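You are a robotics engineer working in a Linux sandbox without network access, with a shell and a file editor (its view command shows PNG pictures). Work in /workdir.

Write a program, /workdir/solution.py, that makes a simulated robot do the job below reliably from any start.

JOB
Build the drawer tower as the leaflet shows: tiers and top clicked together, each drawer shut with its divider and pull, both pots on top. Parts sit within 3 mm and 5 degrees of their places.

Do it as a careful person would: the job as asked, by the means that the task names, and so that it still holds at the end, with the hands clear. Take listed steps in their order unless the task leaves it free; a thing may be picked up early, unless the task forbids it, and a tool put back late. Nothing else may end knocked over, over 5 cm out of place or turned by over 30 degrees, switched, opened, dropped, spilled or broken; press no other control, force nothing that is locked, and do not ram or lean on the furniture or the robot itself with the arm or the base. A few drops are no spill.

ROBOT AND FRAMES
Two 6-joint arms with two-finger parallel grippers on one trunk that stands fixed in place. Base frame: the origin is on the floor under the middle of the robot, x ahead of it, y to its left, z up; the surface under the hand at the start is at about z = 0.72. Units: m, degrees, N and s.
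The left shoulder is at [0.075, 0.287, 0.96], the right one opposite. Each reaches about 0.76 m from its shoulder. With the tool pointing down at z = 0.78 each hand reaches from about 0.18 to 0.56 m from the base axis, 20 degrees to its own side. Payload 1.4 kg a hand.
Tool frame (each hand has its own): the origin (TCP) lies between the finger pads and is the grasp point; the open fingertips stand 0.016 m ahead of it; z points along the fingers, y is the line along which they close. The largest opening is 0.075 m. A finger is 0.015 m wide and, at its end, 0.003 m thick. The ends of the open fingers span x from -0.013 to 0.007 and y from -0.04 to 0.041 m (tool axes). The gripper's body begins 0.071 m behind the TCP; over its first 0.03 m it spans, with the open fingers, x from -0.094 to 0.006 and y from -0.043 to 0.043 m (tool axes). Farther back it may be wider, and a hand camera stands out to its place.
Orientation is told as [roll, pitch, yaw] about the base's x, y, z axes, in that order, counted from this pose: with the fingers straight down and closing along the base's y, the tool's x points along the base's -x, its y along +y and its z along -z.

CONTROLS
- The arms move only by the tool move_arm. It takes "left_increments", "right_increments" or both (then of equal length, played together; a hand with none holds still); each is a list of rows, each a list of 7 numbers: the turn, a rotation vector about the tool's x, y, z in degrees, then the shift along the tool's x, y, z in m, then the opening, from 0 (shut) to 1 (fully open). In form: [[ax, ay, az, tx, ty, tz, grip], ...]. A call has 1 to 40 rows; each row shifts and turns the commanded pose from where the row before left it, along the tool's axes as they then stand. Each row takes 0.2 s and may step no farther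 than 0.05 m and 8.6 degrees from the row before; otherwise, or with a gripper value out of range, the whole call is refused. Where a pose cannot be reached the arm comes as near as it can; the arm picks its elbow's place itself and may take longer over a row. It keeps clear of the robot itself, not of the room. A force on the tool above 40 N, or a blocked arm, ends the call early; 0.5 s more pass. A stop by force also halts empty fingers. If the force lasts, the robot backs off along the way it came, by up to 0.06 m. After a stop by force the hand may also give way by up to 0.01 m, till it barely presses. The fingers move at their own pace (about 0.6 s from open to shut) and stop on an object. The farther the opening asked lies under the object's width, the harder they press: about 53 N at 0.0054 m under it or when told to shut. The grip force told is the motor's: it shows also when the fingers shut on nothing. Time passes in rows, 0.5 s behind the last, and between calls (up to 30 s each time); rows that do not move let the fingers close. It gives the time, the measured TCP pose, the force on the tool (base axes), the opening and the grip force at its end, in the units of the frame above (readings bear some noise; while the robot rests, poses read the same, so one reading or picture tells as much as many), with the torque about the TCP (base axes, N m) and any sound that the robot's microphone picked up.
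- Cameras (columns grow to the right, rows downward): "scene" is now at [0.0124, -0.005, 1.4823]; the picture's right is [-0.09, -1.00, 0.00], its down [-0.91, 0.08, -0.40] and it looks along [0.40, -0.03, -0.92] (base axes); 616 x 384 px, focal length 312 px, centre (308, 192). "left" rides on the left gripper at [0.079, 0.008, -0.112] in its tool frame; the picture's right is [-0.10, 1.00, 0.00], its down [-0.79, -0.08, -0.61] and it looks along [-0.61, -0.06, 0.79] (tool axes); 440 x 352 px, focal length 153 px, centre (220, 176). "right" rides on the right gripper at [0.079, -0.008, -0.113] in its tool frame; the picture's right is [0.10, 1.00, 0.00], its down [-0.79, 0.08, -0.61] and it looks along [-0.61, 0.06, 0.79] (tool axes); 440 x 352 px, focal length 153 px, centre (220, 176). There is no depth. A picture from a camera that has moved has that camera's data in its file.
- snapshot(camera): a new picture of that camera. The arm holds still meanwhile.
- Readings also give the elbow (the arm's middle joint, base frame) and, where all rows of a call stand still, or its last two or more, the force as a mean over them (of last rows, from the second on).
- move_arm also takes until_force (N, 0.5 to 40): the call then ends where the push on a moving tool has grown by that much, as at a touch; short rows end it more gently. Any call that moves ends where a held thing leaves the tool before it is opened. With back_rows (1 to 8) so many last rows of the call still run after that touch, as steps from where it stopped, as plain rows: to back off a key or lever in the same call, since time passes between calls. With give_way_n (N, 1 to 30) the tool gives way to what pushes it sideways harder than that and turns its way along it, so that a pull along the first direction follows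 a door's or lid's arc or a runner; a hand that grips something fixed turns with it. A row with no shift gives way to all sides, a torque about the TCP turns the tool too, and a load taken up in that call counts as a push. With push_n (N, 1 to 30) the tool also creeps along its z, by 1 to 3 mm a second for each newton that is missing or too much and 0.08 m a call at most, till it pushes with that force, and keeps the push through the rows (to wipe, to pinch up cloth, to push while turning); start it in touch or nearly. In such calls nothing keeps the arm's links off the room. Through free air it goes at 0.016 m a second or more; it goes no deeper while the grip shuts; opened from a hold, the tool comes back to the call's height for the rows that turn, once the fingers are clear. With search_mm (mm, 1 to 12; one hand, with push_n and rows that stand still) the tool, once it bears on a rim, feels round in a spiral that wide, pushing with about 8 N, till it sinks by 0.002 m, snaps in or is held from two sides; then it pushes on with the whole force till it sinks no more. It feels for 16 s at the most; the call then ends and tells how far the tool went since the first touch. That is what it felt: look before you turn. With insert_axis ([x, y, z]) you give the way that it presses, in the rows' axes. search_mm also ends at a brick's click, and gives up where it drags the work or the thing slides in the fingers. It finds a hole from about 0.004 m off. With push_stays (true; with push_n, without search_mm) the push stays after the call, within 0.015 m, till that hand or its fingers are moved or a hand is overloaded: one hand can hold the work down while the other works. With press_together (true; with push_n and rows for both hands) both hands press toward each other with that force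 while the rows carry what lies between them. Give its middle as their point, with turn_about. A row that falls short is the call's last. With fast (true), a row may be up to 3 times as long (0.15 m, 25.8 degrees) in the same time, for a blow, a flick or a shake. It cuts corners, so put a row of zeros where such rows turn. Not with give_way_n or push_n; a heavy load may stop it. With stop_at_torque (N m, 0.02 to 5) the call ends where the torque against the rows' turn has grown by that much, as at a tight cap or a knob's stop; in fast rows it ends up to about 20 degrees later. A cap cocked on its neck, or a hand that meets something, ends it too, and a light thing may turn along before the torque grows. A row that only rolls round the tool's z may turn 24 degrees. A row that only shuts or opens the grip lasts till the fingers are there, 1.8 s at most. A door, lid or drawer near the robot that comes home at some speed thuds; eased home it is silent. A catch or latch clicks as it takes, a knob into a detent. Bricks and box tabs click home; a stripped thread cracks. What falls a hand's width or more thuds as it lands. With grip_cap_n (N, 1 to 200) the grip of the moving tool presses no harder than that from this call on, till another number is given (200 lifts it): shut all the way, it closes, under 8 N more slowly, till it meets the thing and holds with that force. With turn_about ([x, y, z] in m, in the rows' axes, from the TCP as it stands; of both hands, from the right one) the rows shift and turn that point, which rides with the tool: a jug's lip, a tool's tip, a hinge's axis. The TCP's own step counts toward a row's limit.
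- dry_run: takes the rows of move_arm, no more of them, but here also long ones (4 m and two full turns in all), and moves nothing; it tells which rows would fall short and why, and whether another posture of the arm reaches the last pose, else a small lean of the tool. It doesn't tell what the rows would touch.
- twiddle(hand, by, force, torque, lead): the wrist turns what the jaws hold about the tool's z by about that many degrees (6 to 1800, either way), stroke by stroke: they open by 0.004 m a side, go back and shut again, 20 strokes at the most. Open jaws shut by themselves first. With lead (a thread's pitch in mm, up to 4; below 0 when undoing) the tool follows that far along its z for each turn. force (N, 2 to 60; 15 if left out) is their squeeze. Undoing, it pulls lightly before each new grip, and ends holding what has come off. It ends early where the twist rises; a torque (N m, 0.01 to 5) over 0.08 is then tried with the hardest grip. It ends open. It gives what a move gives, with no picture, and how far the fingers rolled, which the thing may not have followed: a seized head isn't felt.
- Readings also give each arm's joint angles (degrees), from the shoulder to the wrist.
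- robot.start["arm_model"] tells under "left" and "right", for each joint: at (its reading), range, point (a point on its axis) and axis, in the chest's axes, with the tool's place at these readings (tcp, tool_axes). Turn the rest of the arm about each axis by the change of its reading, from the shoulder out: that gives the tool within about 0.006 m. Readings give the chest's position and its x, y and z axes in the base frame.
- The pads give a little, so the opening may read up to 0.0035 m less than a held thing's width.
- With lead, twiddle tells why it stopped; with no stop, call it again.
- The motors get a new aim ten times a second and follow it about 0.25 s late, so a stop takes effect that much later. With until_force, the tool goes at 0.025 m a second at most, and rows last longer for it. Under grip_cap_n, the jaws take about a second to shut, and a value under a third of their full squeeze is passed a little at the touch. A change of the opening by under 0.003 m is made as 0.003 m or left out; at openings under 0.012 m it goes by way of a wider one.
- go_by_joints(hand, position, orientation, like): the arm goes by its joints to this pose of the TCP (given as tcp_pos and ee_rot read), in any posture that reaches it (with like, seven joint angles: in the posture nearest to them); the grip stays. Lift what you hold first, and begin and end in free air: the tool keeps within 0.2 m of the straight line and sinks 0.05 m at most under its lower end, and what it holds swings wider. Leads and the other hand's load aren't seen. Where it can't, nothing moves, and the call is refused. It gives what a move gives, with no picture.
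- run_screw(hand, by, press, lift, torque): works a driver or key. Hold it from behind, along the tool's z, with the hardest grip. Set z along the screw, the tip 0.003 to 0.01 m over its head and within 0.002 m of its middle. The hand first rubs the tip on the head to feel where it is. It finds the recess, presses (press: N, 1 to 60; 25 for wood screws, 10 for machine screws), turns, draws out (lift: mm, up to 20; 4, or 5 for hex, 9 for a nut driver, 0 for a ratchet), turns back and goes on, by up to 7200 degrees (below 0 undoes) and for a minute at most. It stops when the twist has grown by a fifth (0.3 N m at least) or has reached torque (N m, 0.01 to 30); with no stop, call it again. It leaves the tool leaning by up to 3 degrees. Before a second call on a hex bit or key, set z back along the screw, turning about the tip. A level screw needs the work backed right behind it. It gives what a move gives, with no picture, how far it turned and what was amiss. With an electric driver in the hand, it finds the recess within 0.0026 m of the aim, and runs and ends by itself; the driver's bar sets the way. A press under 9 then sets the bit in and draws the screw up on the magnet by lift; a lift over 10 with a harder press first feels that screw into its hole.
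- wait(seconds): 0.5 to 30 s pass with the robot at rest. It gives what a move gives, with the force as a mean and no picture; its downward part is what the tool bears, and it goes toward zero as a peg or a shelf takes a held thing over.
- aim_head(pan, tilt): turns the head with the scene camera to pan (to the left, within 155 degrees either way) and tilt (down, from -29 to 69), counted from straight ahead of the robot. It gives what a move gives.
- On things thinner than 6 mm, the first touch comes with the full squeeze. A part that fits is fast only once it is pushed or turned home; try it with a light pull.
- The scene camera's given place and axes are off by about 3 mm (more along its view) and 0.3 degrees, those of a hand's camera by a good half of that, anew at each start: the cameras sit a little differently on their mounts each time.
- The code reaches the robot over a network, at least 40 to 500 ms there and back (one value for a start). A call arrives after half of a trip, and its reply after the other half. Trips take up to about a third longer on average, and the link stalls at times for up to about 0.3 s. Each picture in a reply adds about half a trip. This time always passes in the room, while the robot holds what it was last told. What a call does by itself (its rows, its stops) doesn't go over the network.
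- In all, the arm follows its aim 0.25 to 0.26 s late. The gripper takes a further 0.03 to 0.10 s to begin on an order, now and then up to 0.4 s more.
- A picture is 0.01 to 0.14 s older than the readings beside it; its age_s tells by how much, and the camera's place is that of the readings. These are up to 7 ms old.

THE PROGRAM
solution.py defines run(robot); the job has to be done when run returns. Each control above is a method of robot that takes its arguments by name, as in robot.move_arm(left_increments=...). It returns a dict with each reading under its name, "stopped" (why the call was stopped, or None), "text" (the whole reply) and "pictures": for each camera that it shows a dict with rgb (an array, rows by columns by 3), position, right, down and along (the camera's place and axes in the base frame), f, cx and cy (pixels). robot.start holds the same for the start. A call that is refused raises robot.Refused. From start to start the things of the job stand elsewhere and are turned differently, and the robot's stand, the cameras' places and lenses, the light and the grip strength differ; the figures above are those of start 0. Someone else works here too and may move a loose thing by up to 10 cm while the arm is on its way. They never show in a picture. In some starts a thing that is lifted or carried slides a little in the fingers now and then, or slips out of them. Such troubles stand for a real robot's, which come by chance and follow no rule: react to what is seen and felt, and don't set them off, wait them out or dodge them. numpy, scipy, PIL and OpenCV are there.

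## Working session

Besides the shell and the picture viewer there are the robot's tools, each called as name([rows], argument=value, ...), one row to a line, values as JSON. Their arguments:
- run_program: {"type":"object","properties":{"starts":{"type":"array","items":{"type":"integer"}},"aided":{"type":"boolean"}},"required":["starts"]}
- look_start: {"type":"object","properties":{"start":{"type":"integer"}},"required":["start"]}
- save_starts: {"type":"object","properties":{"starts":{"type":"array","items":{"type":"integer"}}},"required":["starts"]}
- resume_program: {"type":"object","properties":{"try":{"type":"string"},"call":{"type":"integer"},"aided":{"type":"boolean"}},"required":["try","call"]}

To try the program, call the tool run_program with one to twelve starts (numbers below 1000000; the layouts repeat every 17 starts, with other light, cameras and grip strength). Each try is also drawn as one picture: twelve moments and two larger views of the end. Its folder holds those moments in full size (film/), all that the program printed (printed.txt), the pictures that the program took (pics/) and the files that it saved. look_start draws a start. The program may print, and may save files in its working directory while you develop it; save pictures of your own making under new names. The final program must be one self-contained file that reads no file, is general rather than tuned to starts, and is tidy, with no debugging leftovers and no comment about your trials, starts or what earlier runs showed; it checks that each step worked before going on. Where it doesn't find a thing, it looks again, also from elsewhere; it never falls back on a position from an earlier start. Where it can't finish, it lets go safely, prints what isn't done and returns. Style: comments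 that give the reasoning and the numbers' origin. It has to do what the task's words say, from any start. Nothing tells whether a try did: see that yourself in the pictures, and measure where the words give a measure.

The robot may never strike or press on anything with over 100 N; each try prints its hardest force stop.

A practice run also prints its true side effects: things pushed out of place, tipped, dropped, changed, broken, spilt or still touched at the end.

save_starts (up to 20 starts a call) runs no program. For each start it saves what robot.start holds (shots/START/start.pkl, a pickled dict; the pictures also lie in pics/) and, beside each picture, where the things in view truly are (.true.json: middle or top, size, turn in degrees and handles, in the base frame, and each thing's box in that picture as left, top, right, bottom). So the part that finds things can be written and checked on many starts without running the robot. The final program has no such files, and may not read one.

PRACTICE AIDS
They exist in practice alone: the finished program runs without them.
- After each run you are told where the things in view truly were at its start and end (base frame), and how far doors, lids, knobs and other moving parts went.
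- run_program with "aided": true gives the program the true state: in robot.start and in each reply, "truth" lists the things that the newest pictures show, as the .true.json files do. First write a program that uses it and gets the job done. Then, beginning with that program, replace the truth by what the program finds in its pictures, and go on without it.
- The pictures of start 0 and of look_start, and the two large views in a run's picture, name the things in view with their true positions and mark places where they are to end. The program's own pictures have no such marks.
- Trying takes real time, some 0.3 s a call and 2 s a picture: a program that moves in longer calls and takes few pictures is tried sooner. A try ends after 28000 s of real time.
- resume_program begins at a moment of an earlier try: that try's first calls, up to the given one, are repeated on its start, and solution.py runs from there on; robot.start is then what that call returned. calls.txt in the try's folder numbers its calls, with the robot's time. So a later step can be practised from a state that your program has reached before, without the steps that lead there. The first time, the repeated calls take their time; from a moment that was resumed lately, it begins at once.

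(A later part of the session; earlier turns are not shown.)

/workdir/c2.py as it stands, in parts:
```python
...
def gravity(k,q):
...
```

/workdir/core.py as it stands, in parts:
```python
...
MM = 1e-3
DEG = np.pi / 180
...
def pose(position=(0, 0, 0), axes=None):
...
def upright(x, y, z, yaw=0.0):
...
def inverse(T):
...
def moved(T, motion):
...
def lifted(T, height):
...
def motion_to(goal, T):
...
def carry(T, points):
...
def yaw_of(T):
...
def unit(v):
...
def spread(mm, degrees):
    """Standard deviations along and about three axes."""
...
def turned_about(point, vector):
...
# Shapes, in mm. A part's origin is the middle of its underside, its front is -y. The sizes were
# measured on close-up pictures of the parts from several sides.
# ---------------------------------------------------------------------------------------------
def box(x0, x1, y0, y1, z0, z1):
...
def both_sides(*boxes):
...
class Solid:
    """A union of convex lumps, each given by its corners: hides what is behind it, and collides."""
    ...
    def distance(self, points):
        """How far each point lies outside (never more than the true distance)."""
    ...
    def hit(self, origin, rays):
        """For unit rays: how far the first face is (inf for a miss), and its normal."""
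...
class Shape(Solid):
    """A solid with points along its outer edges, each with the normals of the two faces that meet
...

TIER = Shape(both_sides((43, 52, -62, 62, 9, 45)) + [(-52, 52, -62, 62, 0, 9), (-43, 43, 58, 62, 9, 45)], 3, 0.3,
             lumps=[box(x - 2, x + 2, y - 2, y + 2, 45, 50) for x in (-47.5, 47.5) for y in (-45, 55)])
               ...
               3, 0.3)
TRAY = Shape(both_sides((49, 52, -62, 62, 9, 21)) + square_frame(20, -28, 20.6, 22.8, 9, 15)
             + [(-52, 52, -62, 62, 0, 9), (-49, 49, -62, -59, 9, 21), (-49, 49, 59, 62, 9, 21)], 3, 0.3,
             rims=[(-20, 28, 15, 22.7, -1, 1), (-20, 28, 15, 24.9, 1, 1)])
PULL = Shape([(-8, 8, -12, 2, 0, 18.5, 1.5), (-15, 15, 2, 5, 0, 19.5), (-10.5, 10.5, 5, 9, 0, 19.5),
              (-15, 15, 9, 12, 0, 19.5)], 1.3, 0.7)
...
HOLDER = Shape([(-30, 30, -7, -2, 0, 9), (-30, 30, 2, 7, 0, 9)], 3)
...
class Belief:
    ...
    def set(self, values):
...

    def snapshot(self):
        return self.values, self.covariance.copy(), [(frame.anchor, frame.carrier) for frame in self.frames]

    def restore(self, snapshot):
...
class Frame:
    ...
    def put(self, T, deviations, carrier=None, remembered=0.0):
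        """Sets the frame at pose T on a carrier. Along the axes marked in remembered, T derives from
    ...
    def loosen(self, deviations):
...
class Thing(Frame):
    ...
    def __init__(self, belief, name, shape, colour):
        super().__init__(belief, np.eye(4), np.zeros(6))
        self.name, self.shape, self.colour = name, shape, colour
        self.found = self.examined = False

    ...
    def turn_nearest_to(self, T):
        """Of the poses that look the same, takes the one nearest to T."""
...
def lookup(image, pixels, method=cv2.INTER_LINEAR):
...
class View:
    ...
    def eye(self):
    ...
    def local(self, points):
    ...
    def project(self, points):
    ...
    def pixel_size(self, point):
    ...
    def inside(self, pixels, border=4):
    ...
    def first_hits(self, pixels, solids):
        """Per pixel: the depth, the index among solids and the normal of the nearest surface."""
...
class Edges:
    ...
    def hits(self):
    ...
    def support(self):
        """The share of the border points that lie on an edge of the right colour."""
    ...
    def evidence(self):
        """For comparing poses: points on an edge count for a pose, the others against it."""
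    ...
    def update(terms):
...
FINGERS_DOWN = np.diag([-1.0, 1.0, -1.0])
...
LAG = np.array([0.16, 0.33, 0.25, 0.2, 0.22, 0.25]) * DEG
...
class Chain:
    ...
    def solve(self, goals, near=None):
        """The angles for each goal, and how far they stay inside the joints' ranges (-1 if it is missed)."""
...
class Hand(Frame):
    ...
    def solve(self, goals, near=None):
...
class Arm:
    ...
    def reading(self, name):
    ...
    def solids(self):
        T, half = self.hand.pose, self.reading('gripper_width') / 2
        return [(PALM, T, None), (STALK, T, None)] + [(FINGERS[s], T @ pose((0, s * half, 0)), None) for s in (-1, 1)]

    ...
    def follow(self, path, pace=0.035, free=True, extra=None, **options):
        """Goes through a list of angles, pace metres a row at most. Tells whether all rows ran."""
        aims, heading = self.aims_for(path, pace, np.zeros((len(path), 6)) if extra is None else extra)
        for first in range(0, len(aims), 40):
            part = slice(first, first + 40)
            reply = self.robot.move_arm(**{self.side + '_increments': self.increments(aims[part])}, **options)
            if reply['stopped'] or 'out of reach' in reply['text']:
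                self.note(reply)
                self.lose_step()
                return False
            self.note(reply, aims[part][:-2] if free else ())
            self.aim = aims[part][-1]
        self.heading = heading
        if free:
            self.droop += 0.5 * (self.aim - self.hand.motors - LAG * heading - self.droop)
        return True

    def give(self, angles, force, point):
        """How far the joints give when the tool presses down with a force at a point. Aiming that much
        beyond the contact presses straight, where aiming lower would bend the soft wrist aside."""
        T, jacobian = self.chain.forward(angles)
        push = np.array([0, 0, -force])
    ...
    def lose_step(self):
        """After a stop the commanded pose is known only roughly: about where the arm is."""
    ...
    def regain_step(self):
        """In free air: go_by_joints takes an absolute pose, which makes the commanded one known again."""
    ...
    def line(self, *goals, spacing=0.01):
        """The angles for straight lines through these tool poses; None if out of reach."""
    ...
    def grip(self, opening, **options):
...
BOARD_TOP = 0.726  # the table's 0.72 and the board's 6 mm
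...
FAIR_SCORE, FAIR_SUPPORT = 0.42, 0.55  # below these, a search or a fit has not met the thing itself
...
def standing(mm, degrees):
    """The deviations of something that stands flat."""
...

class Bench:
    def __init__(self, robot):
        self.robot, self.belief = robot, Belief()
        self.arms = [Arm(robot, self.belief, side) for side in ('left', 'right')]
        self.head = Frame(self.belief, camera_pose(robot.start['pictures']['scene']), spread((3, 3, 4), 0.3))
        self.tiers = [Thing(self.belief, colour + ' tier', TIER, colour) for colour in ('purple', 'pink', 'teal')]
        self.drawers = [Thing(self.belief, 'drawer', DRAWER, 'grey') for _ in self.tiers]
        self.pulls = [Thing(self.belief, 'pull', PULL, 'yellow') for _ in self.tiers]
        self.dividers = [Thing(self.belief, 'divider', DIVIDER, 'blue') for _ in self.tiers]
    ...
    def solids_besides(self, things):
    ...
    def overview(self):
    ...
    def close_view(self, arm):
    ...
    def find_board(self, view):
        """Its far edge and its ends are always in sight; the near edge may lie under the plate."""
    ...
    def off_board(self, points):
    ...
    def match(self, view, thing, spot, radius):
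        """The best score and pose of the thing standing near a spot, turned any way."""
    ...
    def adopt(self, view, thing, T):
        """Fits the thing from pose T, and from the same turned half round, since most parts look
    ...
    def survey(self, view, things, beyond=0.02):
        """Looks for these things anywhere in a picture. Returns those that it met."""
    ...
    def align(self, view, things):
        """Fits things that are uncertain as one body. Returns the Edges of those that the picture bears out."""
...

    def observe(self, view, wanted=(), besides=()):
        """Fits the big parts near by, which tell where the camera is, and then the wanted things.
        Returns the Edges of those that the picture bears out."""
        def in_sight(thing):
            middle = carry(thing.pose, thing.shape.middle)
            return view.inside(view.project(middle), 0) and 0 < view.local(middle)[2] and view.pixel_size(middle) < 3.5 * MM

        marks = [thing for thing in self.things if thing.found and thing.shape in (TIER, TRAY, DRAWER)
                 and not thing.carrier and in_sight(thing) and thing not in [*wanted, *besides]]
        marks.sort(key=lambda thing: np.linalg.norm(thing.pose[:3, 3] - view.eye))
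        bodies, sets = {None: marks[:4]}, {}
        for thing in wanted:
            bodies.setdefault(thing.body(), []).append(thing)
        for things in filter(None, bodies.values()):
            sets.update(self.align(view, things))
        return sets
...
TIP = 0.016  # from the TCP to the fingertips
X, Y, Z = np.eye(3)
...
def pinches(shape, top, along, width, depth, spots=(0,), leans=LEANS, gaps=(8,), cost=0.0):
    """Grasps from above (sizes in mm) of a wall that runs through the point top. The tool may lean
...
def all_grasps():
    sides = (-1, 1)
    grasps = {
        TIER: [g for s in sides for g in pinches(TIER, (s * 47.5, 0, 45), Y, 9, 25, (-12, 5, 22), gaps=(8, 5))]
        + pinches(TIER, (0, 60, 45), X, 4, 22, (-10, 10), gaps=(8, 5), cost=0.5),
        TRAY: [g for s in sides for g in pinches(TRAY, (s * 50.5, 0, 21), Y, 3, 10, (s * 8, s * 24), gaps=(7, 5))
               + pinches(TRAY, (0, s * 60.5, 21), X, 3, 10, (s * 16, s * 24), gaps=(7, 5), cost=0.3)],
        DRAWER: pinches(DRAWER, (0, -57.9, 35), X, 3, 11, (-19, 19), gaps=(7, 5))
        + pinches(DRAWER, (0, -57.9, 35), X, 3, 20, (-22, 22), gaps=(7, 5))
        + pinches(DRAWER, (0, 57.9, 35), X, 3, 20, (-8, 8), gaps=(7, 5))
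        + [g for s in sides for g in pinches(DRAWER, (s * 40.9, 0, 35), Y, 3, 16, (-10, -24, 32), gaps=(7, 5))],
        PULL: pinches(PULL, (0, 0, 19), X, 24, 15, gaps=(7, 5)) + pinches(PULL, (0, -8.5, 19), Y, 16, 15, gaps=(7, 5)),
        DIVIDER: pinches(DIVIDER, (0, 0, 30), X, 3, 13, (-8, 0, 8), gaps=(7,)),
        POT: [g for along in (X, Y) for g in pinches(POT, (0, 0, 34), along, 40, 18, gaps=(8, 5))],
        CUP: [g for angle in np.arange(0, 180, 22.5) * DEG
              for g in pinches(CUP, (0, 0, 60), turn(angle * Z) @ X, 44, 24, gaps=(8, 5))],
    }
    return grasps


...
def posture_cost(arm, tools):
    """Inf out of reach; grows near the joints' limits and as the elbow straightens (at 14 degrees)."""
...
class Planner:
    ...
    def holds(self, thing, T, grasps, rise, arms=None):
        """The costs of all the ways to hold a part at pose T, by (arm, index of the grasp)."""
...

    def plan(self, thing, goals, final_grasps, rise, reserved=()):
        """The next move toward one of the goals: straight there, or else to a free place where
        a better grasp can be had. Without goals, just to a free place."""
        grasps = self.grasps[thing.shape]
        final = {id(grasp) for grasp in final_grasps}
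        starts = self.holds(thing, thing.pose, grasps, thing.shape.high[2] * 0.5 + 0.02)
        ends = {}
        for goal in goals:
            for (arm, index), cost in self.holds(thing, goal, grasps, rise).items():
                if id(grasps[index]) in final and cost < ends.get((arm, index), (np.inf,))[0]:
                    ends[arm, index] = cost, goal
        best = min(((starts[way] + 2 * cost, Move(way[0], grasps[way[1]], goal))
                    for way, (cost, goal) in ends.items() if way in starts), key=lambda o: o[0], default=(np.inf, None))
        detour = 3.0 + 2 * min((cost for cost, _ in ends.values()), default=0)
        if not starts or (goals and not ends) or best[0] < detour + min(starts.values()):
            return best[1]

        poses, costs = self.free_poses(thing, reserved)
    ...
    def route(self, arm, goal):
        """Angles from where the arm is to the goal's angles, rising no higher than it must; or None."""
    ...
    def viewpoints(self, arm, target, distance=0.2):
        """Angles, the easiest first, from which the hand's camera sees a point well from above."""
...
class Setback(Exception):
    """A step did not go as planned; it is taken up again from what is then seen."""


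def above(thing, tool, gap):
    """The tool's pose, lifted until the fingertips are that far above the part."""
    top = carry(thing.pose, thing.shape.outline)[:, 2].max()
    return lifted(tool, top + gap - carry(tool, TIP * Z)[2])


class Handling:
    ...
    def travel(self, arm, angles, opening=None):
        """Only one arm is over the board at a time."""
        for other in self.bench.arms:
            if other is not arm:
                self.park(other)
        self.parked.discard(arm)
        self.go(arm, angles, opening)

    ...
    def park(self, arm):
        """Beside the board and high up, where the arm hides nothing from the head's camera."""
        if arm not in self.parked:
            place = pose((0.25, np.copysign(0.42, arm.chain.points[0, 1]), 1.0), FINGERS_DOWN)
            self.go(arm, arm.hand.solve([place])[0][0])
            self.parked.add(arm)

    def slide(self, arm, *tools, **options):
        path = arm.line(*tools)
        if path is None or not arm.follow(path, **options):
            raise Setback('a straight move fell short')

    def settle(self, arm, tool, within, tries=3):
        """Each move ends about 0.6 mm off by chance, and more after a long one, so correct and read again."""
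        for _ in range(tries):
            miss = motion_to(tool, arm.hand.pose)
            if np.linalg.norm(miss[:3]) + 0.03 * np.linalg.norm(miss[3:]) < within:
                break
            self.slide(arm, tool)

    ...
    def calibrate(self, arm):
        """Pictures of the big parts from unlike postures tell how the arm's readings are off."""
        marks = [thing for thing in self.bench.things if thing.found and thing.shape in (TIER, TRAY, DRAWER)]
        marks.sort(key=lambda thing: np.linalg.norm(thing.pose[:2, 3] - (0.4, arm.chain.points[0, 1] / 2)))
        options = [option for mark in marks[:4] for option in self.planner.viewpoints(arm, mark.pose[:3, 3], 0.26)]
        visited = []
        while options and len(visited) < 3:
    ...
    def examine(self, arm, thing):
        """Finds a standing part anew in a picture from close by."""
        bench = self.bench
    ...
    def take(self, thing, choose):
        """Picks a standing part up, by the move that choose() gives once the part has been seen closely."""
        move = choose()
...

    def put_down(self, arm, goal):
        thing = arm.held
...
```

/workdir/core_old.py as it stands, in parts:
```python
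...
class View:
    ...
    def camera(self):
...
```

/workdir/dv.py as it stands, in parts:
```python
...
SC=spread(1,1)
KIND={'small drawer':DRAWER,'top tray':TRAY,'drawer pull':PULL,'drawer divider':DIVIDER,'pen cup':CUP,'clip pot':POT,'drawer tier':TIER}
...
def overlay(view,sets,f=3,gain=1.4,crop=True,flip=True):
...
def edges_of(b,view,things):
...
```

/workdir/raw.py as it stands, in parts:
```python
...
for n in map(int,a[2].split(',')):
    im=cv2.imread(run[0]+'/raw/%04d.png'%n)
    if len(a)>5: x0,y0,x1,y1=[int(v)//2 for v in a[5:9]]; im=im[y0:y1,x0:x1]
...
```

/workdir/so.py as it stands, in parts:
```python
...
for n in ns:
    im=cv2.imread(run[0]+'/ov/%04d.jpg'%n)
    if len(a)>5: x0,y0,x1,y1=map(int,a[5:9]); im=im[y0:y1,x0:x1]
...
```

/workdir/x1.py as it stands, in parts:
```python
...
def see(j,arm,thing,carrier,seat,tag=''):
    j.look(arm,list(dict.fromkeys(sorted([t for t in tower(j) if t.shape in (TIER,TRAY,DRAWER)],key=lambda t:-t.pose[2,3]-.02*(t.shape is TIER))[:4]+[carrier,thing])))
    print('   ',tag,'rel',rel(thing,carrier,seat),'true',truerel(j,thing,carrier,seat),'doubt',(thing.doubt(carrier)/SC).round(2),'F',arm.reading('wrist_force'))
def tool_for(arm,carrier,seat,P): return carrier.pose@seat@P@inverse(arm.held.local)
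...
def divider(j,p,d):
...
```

```bash
cd /workdir
python3 - <<'E'
s=open('src/20_shapes.py').read()
a=s.index('TIER = Shape'); b=s.index('TRAY = Shape')
s=s[:a]+'''TIER = Shape(both_sides((43, 52, -62, 62, 6.7, 44)) + [(-52, 52, -62, 62, 0, 6.7), (-43, 43, 57.5, 62, 6.7, 44)], 3, 0.3,
             lumps=[box(x - 2, x + 2, y - 2, y + 2, 44, 50) for x in (-47.5, 47.5) for y in (-45, 55)])
DRAWER = Shape(both_sides((39.4, 42.4, -59.4, 59.4, 4, 35), (11, 39.4, -59.4, -56.4, 4, 35),
                          (35.4, 39.4, 7, 10, 4, 32), (35.4, 39.4, 14, 17, 4, 32))
               + [(-42.4, 42.4, -59.4, 59.4, 0, 4), (-39.4, 39.4, 56.4, 59.4, 4, 35), (-11, 11, -59.4, -56.4, 4, 15.5)],
               3, 0.3)
'''+s[b:]
open('src/20_shapes.py','w').write(s)

s=open('src/40_arm.py').read()
s=s.replace('''        self.heading = heading
        if free:
            self.droop += 0.5 * (self.aim - self.hand.motors - LAG * heading - self.droop)
        return True
''','''        self.heading = heading
        if free:
            behind = self.aim - self.hand.motors - LAG * heading - self.droop
            if np.abs(behind).max() > 3 * DEG:  # five times what friction and loads explain
                self.lose_step()
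                return False
            self.droop += 0.5 * behind
        return True
''')
open('src/40_arm.py','w').write(s)

s=open('src/25_belief.py').read()
s=s.replace("self.found = self.examined = False","self.found = self.examined = self.built = False")
open('src/25_belief.py','w').write(s)

s=open('src/50_bench.py').read()
i=s.index('    def observe(')
s=s[:i]+'''    def track(self, view, things):
        """Like align; but unless they fit very well, also tries whether they have slipped or been pushed."""
        before = self.belief.snapshot()
        sets = self.align(view, things)
        if sets and all(edges.hits().mean() > 0.8 for edges in sets.values()):
            return sets
        unmoved, body = self.belief.snapshot(), things[0].body()
        self.belief.restore(before)
        if isinstance(body.carrier, Hand):
            across = np.abs(body.local[1, :3])
            body.loosen(spread((3, 3, 5), 5) * np.r_[1 - across, across])
        else:
            body.loosen(standing(5, 3))
        shifted = self.align(view, things)
        if evidence_of(shifted) > 1.15 * evidence_of(sets) + 5:
            return shifted
        self.belief.restore(unmoved)
        return sets

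    def observe(self, view, wanted=(), besides=()):
        """Fits the big parts near by, which tell where the camera is, and then the wanted things.
        Returns the Edges of those that the picture bears out."""
        def in_sight(thing):
            middle = carry(thing.pose, thing.shape.middle)
            return view.inside(view.project(middle), 0) and 0 < view.local(middle)[2] and view.pixel_size(middle) < 3.5 * MM

        bodies = {}
        for thing in wanted:
            bodies.setdefault(thing.body(), []).append(thing)
        marks = [thing for thing in self.marks() if in_sight(thing) and thing.body() not in [*bodies, *besides]]
        marks.sort(key=lambda thing: np.linalg.norm(thing.pose[:3, 3] - view.eye))
        sets = self.align(view, marks[:4]) if marks else {}
        for things in bodies.values():
            sets.update(self.track(view, things))
        return sets

    def marks(self):
        """The big parts that stand still, the highest first."""
        marks = [thing for thing in self.things
                 if thing.found and thing.shape in (TIER, TRAY, DRAWER) and (thing.built or not thing.carrier)]
        return sorted(marks, key=lambda thing: -thing.pose[2, 3] - 0.02 * (thing.shape is not DRAWER))

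    def tower(self):
        return [thing for thing in self.marks() if thing.built][:4]

    def moved_things(self, view):
        """The loose parts that should show in a picture, but whose colour is not where they were left."""
        moved_away = []
        for thing in self.things:
            if thing.found and not thing.carrier:
                pixels = view.project(carry(thing.pose, (thing.shape.outline + thing.shape.middle / 5) / 1.2))
                owner = view.first_hits(pixels, [thing.solid] + self.solids_besides([thing]))[1]
                shown = pixels[(owner == 0) & view.inside(pixels)]
                if len(shown) > 0.5 * len(pixels) and lookup(view.share[thing.colour], shown).mean() < 0.3:
                    moved_away.append(thing)
        return moved_away
'''
s=s.replace('''class Bench:''','''def evidence_of(sets):
    return sum(edges.evidence() for edges in sets.values())


class Bench:''')
open('src/50_bench.py','w').write(s)

s=open('src/60_planner.py').read()
s=s.replace("(s * 47.5, 0, 45)","(s * 47.5, 0, 44)").replace("(0, 60, 45), X, 4,","(0, 59.75, 44), X, 4.5,")
open('src/60_planner.py','w').write(s)
E
cat > src/70_handling.py <<'E'
# ---------------------------------------------------------------------------------------------
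# Handling: looking, taking and putting down.
# ---------------------------------------------------------------------------------------------

class Setback(Exception):
    """A step did not go as planned; it is taken up again from what is then seen."""


def above(thing, tool, gap):
    """The tool's pose, lifted until the fingertips are that far above the part."""
    top = carry(thing.pose, thing.shape.outline)[:, 2].max()
    return lifted(tool, top + gap - carry(tool, TIP * Z)[2])


class Handling:
    def __init__(self, robot):
        self.bench = Bench(robot)
        self.planner = Planner(self.bench)
        self.parked = set()

    def travel(self, arm, angles, opening=None):
        """Only one arm is over the board at a time."""
        for other in self.bench.arms:
            if other is not arm:
                self.park(other)
        self.parked.discard(arm)
        self.go(arm, angles, opening)

    def go(self, arm, angles, opening=None):
        arm.regain_step()
        path = self.planner.route(arm, angles)
        if path is None:
            raise Setback('there is no free way')
        arm.opening = arm.opening if opening is None else opening
        if not arm.follow(path):
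            raise Setback('the arm was stopped on its way')

    def travel_to(self, arm, tool, opening=None):
        angles, margin = arm.hand.solve([tool])
        if margin[0] < 0:
            raise Setback('out of reach')
        self.travel(arm, angles[0], opening)

    def park(self, arm):
        """Beside the board and high up, where the arm hides nothing from the head's camera."""
        if arm not in self.parked:
            place = pose((0.25, np.copysign(0.42, arm.chain.points[0, 1]), 1.0), FINGERS_DOWN)
            self.go(arm, arm.hand.solve([place])[0][0])
            self.parked.add(arm)

    def slide(self, arm, *tools, **options):
        path = arm.line(*tools)
        if path is None or not arm.follow(path, **options):
            raise Setback('a straight move fell short')

    def lift(self, arm, height):
        self.slide(arm, lifted(arm.hand.pose, height))

    def settle(self, arm, tool, within, tries=3):
        """Each move ends about 0.6 mm off by chance, and more after a long one, so correct and read again."""
        for _ in range(tries):
            miss = motion_to(tool, arm.hand.pose)
            if np.linalg.norm(miss[:3]) + 0.03 * np.linalg.norm(miss[3:]) < within:
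                break
            self.slide(arm, tool)

    def press(self, arm, angles, force):
        """Presses straight down at the fingertips, which touch at these angles."""
        tip = carry(arm.hand.poses(angles), TIP * Z)
        if not arm.follow([angles], pace=0.008, free=False, extra=[arm.give(angles, force, tip)]):
            raise Setback('the press was stopped')

    def look(self, arm, wanted=()):
        return self.bench.observe(self.bench.close_view(arm), wanted)

    def views_of(self, target, count, distance=0.2):
        """Takes a hand's camera to unlike places from which it sees a point; yields the arm each time."""
        options = [(cost, arm, angles) for arm in self.bench.arms if not arm.held
                   for cost, angles in self.planner.viewpoints(arm, target, distance)]
        return self.visit(options, count)

    def visit(self, options, count):
        visited = []
        while options and len(visited) < count:
            costs = [cost + 0.5 * (arm in self.parked) - 1.5 * min((np.linalg.norm(angles - other) for other in visited), default=0)
                     for cost, arm, angles in options]
            _, arm, angles = options.pop(int(np.argmin(costs)))
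            visited.append(angles)
            self.travel(arm, angles)
            yield arm

    def take_stock(self):
        bench = self.bench
        for arm in bench.arms:
            self.park(arm)
        view = bench.overview()
        bench.find_board(view)
        bench.survey(view, bench.things)
        for arm in bench.arms:
            self.calibrate(arm)
        self.find_missing()
        bench.fixed += [(HOLDER, divider.pose, 'wood') for divider in bench.dividers if divider.found]

    def calibrate(self, arm):
        """Pictures of the big parts from unlike postures tell how the arm's readings are off."""
        marks = self.bench.marks()
        marks.sort(key=lambda thing: np.linalg.norm(thing.pose[:2, 3] - (0.4, arm.chain.points[0, 1] / 2)))
        options = [(cost, arm, angles) for mark in marks[:4]
                   for cost, angles in self.planner.viewpoints(arm, mark.pose[:3, 3], 0.26)]
        good = 0
        for _ in self.visit(options, 6):
            good += bool(self.look(arm))
            if good == 3:
                break

    def find_missing(self):
        """Looks for the parts whose place is not known: with the head's camera, then with the hands'."""
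        bench = self.bench

        def missing():
            return [thing for thing in bench.things if not thing.found]

        if missing():
            for arm in bench.arms:
                self.park(arm)
            bench.survey(bench.overview(), missing(), 0.12)
        for x, y in itertools.product((-0.11, 0.09), (-0.3, -0.1, 0.1, 0.3)):
            for arm in self.views_of(carry(bench.board, np.array([x, y, 0])), 1, 0.28) if missing() else ():
                view = bench.close_view(arm)
                bench.observe(view)
                bench.survey(view, missing(), 0.12)

    def check_stock(self):
        for thing in self.bench.moved_things(self.bench.overview()):
            thing.found = thing.examined = False
        self.find_missing()

    def examine(self, arm, thing):
        """Finds a standing part anew in a picture from close by."""
        bench = self.bench
        view = bench.close_view(arm)
        if thing.examined and thing in bench.observe(view, [thing]):
            return True
        if not thing.examined:
            bench.observe(view, besides=[thing])
        score, T = bench.match(view, thing, thing.pose[:3, 3], 0.012)
        thing.examined = (score > FAIR_SCORE and bench.adopt(view, thing, T)) or bool(bench.survey(view, [thing], 0.12))
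        return thing.examined

    def inspect(self, thing):
        if not any(self.examine(arm, thing) for arm in self.views_of(carry(thing.pose, thing.shape.middle), 2)):
            thing.found = False
            raise Setback(f'the {thing.name} is not in its place')

    def take(self, thing, choose):
        """Picks a standing part up, by the move that choose() gives once the part has been seen closely."""
        if thing.shape is PULL and not thing.examined:  # too small for the head's camera to tell its turn
            self.inspect(thing)
        for _ in range(4):
            move = choose()
            if move is None:
                raise Setback(f'there is no way to grasp the {thing.name}')
            arm, grasp, believed = move.arm, move.grasp, thing.pose
            self.travel_to(arm, above(thing, thing.pose @ grasp.pose, 0.02), grasp.opening)
            if not self.examine(arm, thing):
                self.inspect(thing)
                continue
            thing.turn_nearest_to(believed)
            if np.abs(motion_to(thing.pose, believed) / spread(8, 8)).max() < 1:
                self.grasp(arm, thing, grasp)
                return move
        raise Setback(f'the {thing.name} was elsewhere each time')

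    def grasp(self, arm, thing, grasp):
        tool = thing.pose @ grasp.pose
        self.slide(arm, above(thing, tool, 0.005), tool)
        self.settle(arm, tool, 1.5 * MM)
        if not -4.5 * MM < arm.grip(0.0) - grasp.width < 2 * MM:
            arm.grip(grasp.opening)
            raise Setback(f'the fingers missed the {thing.name}')
        # The pads square the part up and centre it; within their plane it stays as it stood.
        error = motion_to(inverse(arm.hand.pose) @ thing.pose @ grasp.pose, np.eye(4)) * (1, 0, 1, 0, 1, 0)
        across = np.abs(grasp.pose[:3, 1])
        thing.put(arm.hand.pose @ moved(np.eye(4), error) @ inverse(grasp.pose), spread(0.6, 0.6), arm.hand,
                  remembered=np.r_[1 - across, across])
        arm.held, arm.grasp = thing, grasp

    def release(self, arm):
        arm.grip(arm.grasp.opening)
        arm.held = None

    def watch(self, arm, others=()):
        """Looks at the held part, and at other things. Returns those that the picture bears out."""
        seen = self.look(arm, [arm.held, *others])
        if arm.held not in seen and arm.reading('gripper_width') < arm.grasp.width / 3:
            raise Setback(f'the {arm.held.name} has slipped out')
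        return seen

    def put_down(self, arm, goal):
        thing = arm.held
        self.travel_to(arm, lifted(goal, 0.025) @ inverse(thing.local))
        self.watch(arm)
        tool = goal @ inverse(thing.local)
        self.slide(arm, lifted(tool, 0.006))
        self.slide(arm, lifted(tool, -0.002), free=False)
        T = thing.pose
        self.release(arm)
        thing.put(upright(*T[:2, 3], BOARD_TOP, yaw_of(T)), standing(1.5, 1.5), remembered=(1, 1, 0, 0, 0, 1))
        self.slide(arm, above(thing, arm.hand.pose, 0.02))
        if not self.examine(arm, thing):
            self.inspect(thing)
E
cat > src/80_job.py <<'E'
# ---------------------------------------------------------------------------------------------
# The job.
# ---------------------------------------------------------------------------------------------

class Joint:
    """How a part goes into its seat on another part.

    The fits have about half a millimetre of play, less than the arm's scatter. So the part goes in
    tilted, its lowest corner (the pivot) well inside the opening; it is dragged until that corner
    meets the wall, and set straight on the way down. The soft arm makes a drag of 4 mm about 1 N.
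    A step is the pivot's x, y, z from its seated place (mm) and the pitch and roll (degrees)."""

    def __init__(self, seat, pivot, entry, rest, play):
        self.seat, self.pivot, self.play = pose(np.array(seat) * MM), np.array(pivot) * MM, play
        self.entry, self.rest, self.rise = entry, rest, (entry[0][2] + 10) * MM

    def poses(self, steps, side):
        """A side of -1 mirrors the steps."""
        pivot = self.pivot * (side, 1, 1)
        return [self.seat @ pose(np.array([side * x, y, z]) * MM) @ turned_about(pivot, np.radians([pitch, side * roll, 0]))
                for x, y, z, pitch, roll in steps]


# The walls' top is 37 mm over the seat. Going in with its back first, the drawer turns the tier
# into line like the blades of scissors. The last step shuts it.
DRAWER_JOINT = Joint((0, -2.5, 6.7), (42.4, 59.4, 0),
                     [(-2, -4, 46, -4, 7), (-2, -4, 33, -4, 7), (3.5, -4, 33, -4, 7), (4, -4, 29, -4, 2), (2.5, -3.5, 23, -2, 0)],
                     [(1, -3, 12, 0, 0), (0, -2, 1, 0, 0), (0, 5, 0, 0, 0)], spread((0.3, 1, 0.1), (0.1, 0.1, 0.3)))
# The inner flange rides on the wall's top, 19.5 mm over the seat, till the outer one, hanging lower,
# is stopped by the wall; then one groove drops over the wall, and is dragged to the notch's side.
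PULL_JOINT = Joint((0, -64.9, 15.5), (13, 7, 0),
                   [(-1.5, -2.5, 24, 12, 13), (-1.5, -2.5, 17, 12, 13), (-1, 3.5, 17, 12, 13), (5, 1.5, 16.5, 7, 12),
                    (4, 0.7, 13, 2, 3), (2, 0, 10, 0, 0)],
                   [(0, 1, -1.5, 0, 0)], spread((0.3, 0.4, 0.2), (2, 0.5, 1)))
# The rails are flared at the top, 31 mm over the seat; only the length is tight.
DIVIDER_JOINT = Joint((0, 12, 4), (39, 0, 0),
                      [(-1.8, 0, 37, 0, 7), (-1.8, 0, 26.5, 0, 7), (4, 0, 26.5, 0, 7), (3.5, 0, 22, 0, 2), (1.5, 0, 17, 0, 0)],
                      [(0, 0, -1.5, 0, 0)], spread((0.3, 0.4, 0.2), (1.5, 0.2, 0.5)))
# The pegs, 6 mm high, find their holes from 1.5 mm off; a spiral under a growing load does the rest.
TIER_JOINT = Joint((0, 0, 44), (0, 0, 0),
                   [(0, 0, 10, 0, 0), (0, 0, 3.5, 0, 0)]
                   + [(r * np.cos(r * 5), r * np.sin(r * 5), 4.5 - r, 0, 0) for r in np.arange(1.5, 4.2, 0.2)] + [(0, 0, -1.5, 0, 0)],
                   [], spread((0.2, 0.2, 0.7), 0.2))
POT_JOINT = Joint((20, -28, 9), (20, 20, 0),
                  [(-2.5, -2.5, 12, -9, 9), (-2.5, -2.5, 1.5, -9, 9), (3.5, 3.5, 1.5, -9, 9), (3.5, 3.5, 0, -2, 2), (0, 0, -2, 0, 0)],
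                  [], spread((0.4, 0.4, 0.3), (0.1, 0.1, 1)))
CUP_JOINT = Joint((-20, 28, 9), (22, 0, 0),
                  [(-3, 0, 12, 0, 9), (-3, 0, 1.5, 0, 9), (4, 0, 1.5, 0, 9), (4, 0, 0, 0, 2), (0, 0, -2, 0, 0)],
                  [], spread((0.4, 0.4, 0.3), 0.1))

SITE = Solid([box(-52 - 12, 52 + 12, -62 - 30, 62 + 8, 0, 50)])  # the tower's ground, with room for fingers
CLICK_FORCE = 18  # N; the pegs click home between 5 and 10 N, if the push is central


def alike(thing, T):
    """The poses that a part's symmetry makes the same as T."""
    return [T @ upright(0, 0, 0, angle) for angle in np.arange(0, 2 * np.pi - 0.01, max(thing.shape.period, np.pi / 4))]


class Job(Handling):
    def choose_site(self):
        """Where both hands reach with the fingers straight down and little is in the way. The front
        faces the right arm, which has the pulls and dividers on its side."""
        options = []
        for x, y in itertools.product(np.arange(0.30, 0.56, 0.01), np.arange(-0.1, 0.05, 0.01)):
            T = upright(x, y, BOARD_TOP, -45 * DEG)
            overhang = max(0, self.bench.off_board(carry(T, TIER.outline)).max())
            options.append((np.hypot(x - 0.34, y + 0.02) + 0.025 * len(self.blockers(T)) + 10 * overhang, T))
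        self.site = min(options, key=lambda option: option[0])[1]

    def blockers(self, site):
        return [thing for thing in self.bench.things if thing.found and not thing.carrier and thing is not self.bench.tiers[0]
                and SITE.distance(carry(inverse(site) @ thing.pose, thing.shape.outline)).min() < 0]

    def fetch(self, thing, goals, rise):
        """Ends with the part in a hand, in a grasp that suits one of the goals; on the way it may be
        put down and taken anew. Without goals, any free place will do."""
        for _ in range(4):
            move = self.take(thing, lambda: self.planner.plan(thing, goals, rise, [(SITE, self.site, None)]))
            self.lift(move.arm, 0.03)
            if not goals or any(move.goal is goal for goal in goals):
                return move
            self.put_down(move.arm, move.goal)
        raise Setback(f'no grasp of the {thing.name} suits its place')

    def set_base(self):
        base = self.bench.tiers[0]
        for thing in self.blockers(self.site):
            move = self.fetch(thing, [], 0.04)
            self.put_down(move.arm, move.goal)
        move = self.fetch(base, [self.site], 0.04)
        self.put_down(move.arm, move.goal)
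        base.built = True

    def offset(self, thing, carrier, seat):
        """Where a part is, counted from a seat and in its axes."""
        return motion_to(inverse(carrier.pose @ seat) @ thing.pose, np.eye(4))

    def watch_tower(self, arm):
        tower = self.bench.tower()
        return any(thing in tower for thing in self.watch(arm, tower))

    def insert(self, arm, carrier, joint, side):
        """One try at bringing the held part home. Tells whether it got there."""
        thing = arm.held

        def tools(steps):
            return [carrier.pose @ T @ inverse(thing.local) for T in joint.poses(steps, side)]

        def height_over(T):
            return carry(inverse(carrier.pose @ T) @ thing.pose, thing.shape.outline * (1, 1, 0))[:, 2].max()

        self.slide(arm, tools(joint.entry)[0])
        self.watch_tower(arm)
        self.settle(arm, tools(joint.entry)[0], 2 * MM)
        self.slide(arm, *tools(joint.entry)[1:], pace=0.004, free=False)
        if joint.rest and height_over(joint.poses(joint.entry, side)[-1]) < 4.5 * MM:
            self.slide(arm, *tools(joint.rest), pace=0.006, free=False)
        self.bench.tiers[0].loosen(standing(2, 1.5))
        self.watch_tower(arm)
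        return height_over(joint.seat) < 3.5 * MM

    def build_in(self, thing, carrier, joint):
        seat = carrier.pose @ joint.seat
        move = self.fetch(thing, alike(thing, seat), joint.rise)
        arm = move.arm
        thing.turn_nearest_to(thing.pose @ inverse(move.goal) @ seat)
        # A big part hides the tower when it is right over it, so the first look is from one side.
        tool = lifted(seat, joint.rise + 0.01) @ inverse(thing.local)
        aside = [pose(share * (seat - tool)[:3, 3] * (1, 1, 0)) @ tool for share in (1.2, 0.6, 0)]
        self.travel_to(arm, aside[int(np.argmax(np.isfinite(posture_cost(arm, np.array(aside)))))])
        if not self.watch_tower(arm):
            raise Setback('the tower is not in its place')
        for attempt in range(6):
            self.slide(arm, lifted(carrier.pose @ joint.seat, joint.rise) @ inverse(thing.local))
            if self.insert(arm, carrier, joint, (-1) ** attempt):
                break
        else:
            raise Setback(f'the {thing.name} would not go in')
        self.release(arm)
        thing.put(carrier.pose @ joint.seat, joint.play, carrier)
        self.bench.tiers[0].loosen(standing(1, 0.7))
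        self.slide(arm, above(thing, arm.hand.pose, 0.025))
        if joint is TIER_JOINT:
            self.look(arm, [thing, *self.bench.tower()])
            arm = self.click(thing)
        seen = self.look(arm, [*self.bench.tower(), thing])
        if thing not in seen:
            raise Setback(f'the {thing.name} is not in its seat')
        thing.built = True

    def click(self, thing):
        """Presses on the middle of a tier's floor with the fingers shut."""
        floor = thing.shape.hit(Z, -Z[None])[0][0]
        pokes = [grasp for along in (X, Y, unit(X + Y), unit(X - Y))
                 for grasp in pinches(thing.shape, (0, 1.5, (1 - floor) / MM), along, 0, -4, gaps=(0,))]
        ways = self.planner.holds(thing, thing.pose, pokes, 0.05)
        if not ways:
            raise Setback(f'no hand can press on the {thing.name}')
        arm, index = min(ways, key=lambda way: ways[way] + (way[0] in self.parked))
        self.travel_to(arm, above(thing, thing.pose @ pokes[index].pose, 0.02), 0.0)
        self.look(arm, [thing, *self.bench.tower()])
        tool = lifted(thing.pose @ pokes[index].pose, -4 * MM)
        self.slide(arm, lifted(tool, 0.008))
        angles = arm.line(tool)[-1]
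        heights = []
        for force in (4, CLICK_FORCE, 4):
            self.press(arm, angles, force)
            heights.append(arm.hand.pose[2, 3])
        print('click', (np.array(heights) - tool[2, 3]) / MM)
        self.slide(arm, above(thing, tool, 0.02))
        return arm

    def nearest(self, things):
        loose = [thing for thing in things if thing.found and not thing.built]
        return min(loose, key=lambda thing: np.linalg.norm(thing.pose[:3, 3] - self.site[:3, 3]))

    def steps(self):
        bench = self.bench
        for level, tier in enumerate(bench.tiers):
            drawer = self.nearest(bench.drawers)
            yield drawer, tier, DRAWER_JOINT
            yield self.nearest(bench.pulls), drawer, PULL_JOINT
            yield self.nearest(bench.dividers), drawer, DIVIDER_JOINT
            yield [*bench.tiers, bench.tray][level + 1], tier, TIER_JOINT
        yield bench.pot, bench.tray, POT_JOINT
        yield bench.cup, bench.tray, CUP_JOINT
E
python3 - <<'E'
s=open('/workdir/src/60_planner.py').read()
s=s.replace("def plan(self, thing, goals, final_grasps, rise, reserved=()):","def plan(self, thing, goals, rise, reserved=()):")
s=s.replace("        final = {id(grasp) for grasp in final_grasps}\n","")
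s=s.replace("if id(grasps[index]) in final and cost < ends","if cost < ends")
open('/workdir/src/60_planner.py','w').write(s)
E
python3 build.py; cat > dev.py <<'E'
"""dev harness: logging robot, checkpoints, overlays"""
import os,sys,glob,traceback
from dv import *
import core
class Log:
    def __init__(s,robot,n=0): s.r=robot; s.n=n; s.start=robot.start; s.Refused=robot.Refused; s.truth=robot.start.get('truth'); s.calls=[]; s.clock=0; s.loud=False; s.npic=0; s.meta=[]
    def __getattr__(s,name):
        def call(**kw):
            r=getattr(s.r,name)(**kw); s.n+=1
            if name=='snapshot': s.truth=r.get('truth'); s.npic+=1
            if 'clock' in r: s.clock=r['clock']
            s.last=r; s.calls.append((s.n,name,kw,{k:v for k,v in r.items() if k!='pictures'}))
            extra=[l for l in r.get('text','').split('\n') if l and not l.startswith(('left_','right_','clock','chest','head','left joints','right joints'))] if name not in('snapshot','dry_run') else []
            if extra or r.get('stopped'): print('!! [%d t=%.0f %s]'%(s.n,s.clock,name),r.get('stopped'),'|'.join(extra)[:400])
            return r
        return call
NAMES={id(v):k for k,v in vars(core).items() if isinstance(v,(Solid,Joint))}
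def save(job,name):
    class P(pickle.Pickler):
        def persistent_id(s,o): return 'robot' if isinstance(o,Log) else NAMES.get(id(o))
    n=job.bench.robot.n; P(open('ck_%s.pkl'%name,'wb')).dump((n,job)); print('== checkpoint',name,'call',n,'t=%.0f'%job.bench.robot.clock,'real %.0f'%(time.time()-T0))
def load(path,robot=None):
    log=Log(robot) if robot else None
    class U(pickle.Unpickler):
        def persistent_load(s,k): return log if k=='robot' else getattr(core,k)
    n,job=U(open(path,'rb')).load()
    if log: log.n=n
    job.planner=Planner(job.bench)
    return job
VERB=[True]; T0=time.time()
def nm(x): return x.name.replace(' ','_')
_observe=Bench.observe
def observe(s,view,wanted=(),besides=()):
    t=time.time(); loc={w:w.local for w in wanted}; sets=_observe(s,view,wanted,besides); r=s.robot
    jump=[(nm(w),(motion_to(w.local,loc[w])/SC).round(1)) for w in wanted if np.abs(motion_to(w.local,loc[w])/SC).max()>2.5]
    if VERB[0]:
        print('  look %d %.1fs'%(r.n,time.time()-t),' '.join('%s:%d/%.2f/%.2f'%(nm(x),e.border.sum(),e.support(),e.hits().mean()) for x,e in sets.items()),*['LOST:'+nm(w) for w in wanted if w not in sets],*['JUMP %s %s'%j for j in jump])
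    os.makedirs('ov',exist_ok=True); cv2.imwrite('ov/%04d.jpg'%r.n,overlay(view,list(sets.values())+edges_of(s,view,[w for w in wanted if w not in sets]),2,crop=False,flip=view.frame is not s.head),[1,90])
    os.makedirs('raw',exist_ok=True); cv2.imwrite('raw/%04d.png'%r.n,view.rgb[:,:,::-1].astype(np.uint8))
    r.meta.append(dict(n=r.n,f=view.f,centre=view.centre,cam=view.frame.pose,light=s.light[view.frame],truth=r.truth,seen=[s.things.index(t) for t in sets],
        things=[(t.pose,t.found,isinstance(t.carrier,Hand)) for t in s.things],hands=[(a.hand.pose,a.reading('gripper_width')) for a in s.arms]))
    return sets
Bench.observe=observe
def rep(arm,tool,tag=''):
    print('  ',tag,'n=%d'%arm.robot.n,'off',(motion_to(arm.hand.pose,tool)/SC).round(1),'F',arm.reading('wrist_force'),'w',arm.reading('gripper_width'))
def truerel(j,thing,carrier,seat):
    tr=j.bench.robot.truth
    if not tr: return ''
    def T(th):
        m=carry(th.pose,th.shape.middle); c=[t for t in tr if KIND.get(t['name']) is th.shape and np.linalg.norm(m-t['centre'])<.025]
        if not c: return None,0
        t=min(c,key=lambda t:np.linalg.norm(m-t['centre'])); return upright(*(np.array(t['centre'])-Z*th.shape.middle[2]),t['yaw']*DEG),t['tilt']
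    (A,ta),(B,tb)=T(carrier),T(thing)
    if A is None or B is None: return 'true ?'
    m=motion_to(inverse(A@seat)@B,np.eye(4))/SC; p=thing.shape.period/DEG
    return 'true %s tilt %d'%(np.r_[m[:3],(m[5]+p/2)%p-p/2].round(1),tb)
def hook(cls,name,after=None,before=None):
    f=getattr(cls,name)
    def g(*a,**k):
        pre=before(*a,**k) if before else None
        r=f(*a,**k)
        if after: after(r,*a,**k)
        return r
    setattr(cls,name,g)
hook(Job,'insert',lambda r,j,arm,c,joint,side:print(' insert',nm(arm.held),side,'OK' if r else 'FAILED',(j.offset(arm.held,c,joint.seat)/SC).round(1),truerel(j,arm.held,c,joint.seat)))
hook(Job,'build_in',lambda r,j,t,c,joint:print(' built',nm(t),(j.offset(t,c,joint.seat)/SC).round(1),truerel(j,t,c,joint.seat)),lambda j,t,c,joint:print('STEP',nm(t),t.pose[:2,3],'n=%d'%j.bench.robot.n))
hook(Job,'grasp',lambda r,j,arm,t,g:print(' grasp',nm(t),arm.side,(g.pose[:3,3]/MM).round(),'x',g.pose[:3,0].round(1),'w %.1f'%(arm.reading('gripper_width')/MM),'n=%d'%j.bench.robot.n))
hook(Job,'put_down',None,lambda j,arm,goal:print(' put_down',nm(arm.held),goal[:2,3]))
hook(Bench,'survey',lambda r,b,v,things,*a:print(' survey n=%d'%b.robot.n,len(things),'wanted; not met:',[nm(t) for t in things if t not in r]))
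hook(Bench,'moved_things',lambda r,b,v:r and print(' MOVED',[nm(t) for t in r]))
def main(robot,f,ck=None):
    job=load(ck,robot) if ck else None
    log=job.bench.robot if ck else Log(robot)
    out=sys.stdout; sys.stdout=open('log.txt','w',buffering=1)
    try: f(job or Job(log))
    except Exception: traceback.print_exc(file=sys.stdout); traceback.print_exc(file=out,limit=-1)
    sys.stdout=out
    pickle.dump(log.calls,open('calls.pkl','wb')); pickle.dump(log.meta,open('meta.pkl','wb'))
E
cat > solution.py <<'E'
import sys; sys.path.insert(0,'/workdir')
from dev import *
def f(j):
    j.take_stock(); j.choose_site(); save(j,'stock')
    j.set_base(); save(j,'base')
    for k,step in enumerate(j.steps()):
        j.check_stock(); j.build_in(*step); save(j,'s%d'%k)
    for a in j.bench.arms: j.park(a)
def run(robot): main(robot,f)
E
```

```text
(no output)
```

run_program(starts=[1], aided=true)

```text
start 1: the program ran to its end; ended at 29 s after 6 calls; force stops 0; side effects: none; picture: runs/022_start1/film.png
truly, at the start (base frame, m): drawer tier middle [0.428, -0.024, 0.751], turned -89.0 degrees; drawer pull middle [0.296, -0.273, 0.736], turned 97.0 degrees; small drawer middle [0.311, 0.165, 0.743], turned 35.0 degrees; drawer divider middle [0.491, -0.323, 0.741], turned -89.0 degrees; drawer pull middle [0.199, -0.228, 0.736], turned -104.0 degrees; small drawer middle [0.255, -0.084, 0.743], turned -85.0 degrees; drawer divider middle [0.439, -0.324, 0.741], turned -89.0 degrees; drawer divider middle [0.387, -0.325, 0.741], turned -89.0 degrees; drawer pull middle [0.308, -0.373, 0.736], turned 168.0 degrees; small drawer middle [0.226, 0.316, 0.743], turned 169.0 degrees; pen cup middle [0.286, -0.184, 0.756], turned -69.0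 degrees; clip pot middle [0.31, 0.048, 0.743], turned 12.0 degrees; drawer tier middle [0.466, 0.338, 0.751], turned 29.0 degrees; drawer tier middle [0.492, 0.112, 0.751], turned 84.0 degrees; top tray middle [0.486, -0.184, 0.736], turned 37.0 degrees; work board middle [0.358, -0.026, 0.727], turned -89.0 degrees
truly, at the end (base frame, m): drawer tier middle [0.428, -0.024, 0.751], turned -89.0 degrees; drawer pull middle [0.296, -0.273, 0.736], turned 97.0 degrees; small drawer middle [0.311, 0.165, 0.743], turned 35.0 degrees; drawer divider middle [0.491, -0.323, 0.741], turned -89.0 degrees; drawer pull middle [0.199, -0.228, 0.736], turned -104.0 degrees; small drawer middle [0.255, -0.084, 0.743], turned -85.0 degrees; drawer divider middle [0.439, -0.324, 0.741], turned -89.0 degrees; drawer divider middle [0.387, -0.325, 0.741], turned -89.0 degrees; drawer pull middle [0.308, -0.373, 0.736], turned 168.0 degrees; small drawer middle [0.226, 0.316, 0.743], turned 169.0 degrees; pen cup middle [0.286, -0.184, 0.756], turned -69.0 degrees; clip pot middle [0.31, 0.048, 0.743], turned 12.0 degrees; drawer tier middle [0.466, 0.338, 0.751], turned 29.0 degrees; drawer tier middle [0.492, 0.112, 0.751], turned 84.0 degrees; top tray middle [0.486, -0.184, 0.736], turned 37.0 degrees; work board middle [0.358, -0.026, 0.727], turned -89.0 degrees
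Traceback (most recent call last):
Refused: row 3 steps farther than a row can; nothing moved
```

```bash
cd /workdir; grep -v '^  look.*[0-9] *$' runs/022_start1/log.txt | cut -c1-220
```

```text
 survey n=3 15 wanted; not met: ['drawer']
Traceback (most recent call last):
  File "/workdir/dev.py", line 75, in main
    try: f(job or Job(log))
         ~^^^^^^^^^^^^^^^^^
  File "solution.py", line 4, in f
    j.take_stock(); j.choose_site(); save(j,'stock')
    ~~~~~~~~~~~~^^
  File "/workdir/core.py", line 1407, in take_stock
    self.calibrate(arm)
    ~~~~~~~~~~~~~~^^^^^
  File "/workdir/core.py", line 1418, in calibrate
    for _ in self.visit(options, 6):
             ~~~~~~~~~~^^^^^^^^^^^^
  File "/workdir/core.py", line 1396, in visit
    self.travel(arm, angles)
    ~~~~~~~~~~~^^^^^^^^^^^^^
  File "/workdir/core.py", line 1334, in travel
    self.go(arm, angles, opening)
    ~~~~~~~^^^^^^^^^^^^^^^^^^^^^^
  File "/workdir/core.py", line 1342, in go
    if not arm.follow(path):
           ~~~~~~~~~~^^^^^^
  File "/workdir/core.py", line 806, in follow
    reply = self.robot.move_arm(**{self.side + '_increments': self.increments(aims[part])}, **options)
  File "/workdir/dev.py", line 9, in call
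    r=getattr(s.r,name)(**kw); s.n+=1
Refused: row 3 steps farther than a row can; nothing moved
```

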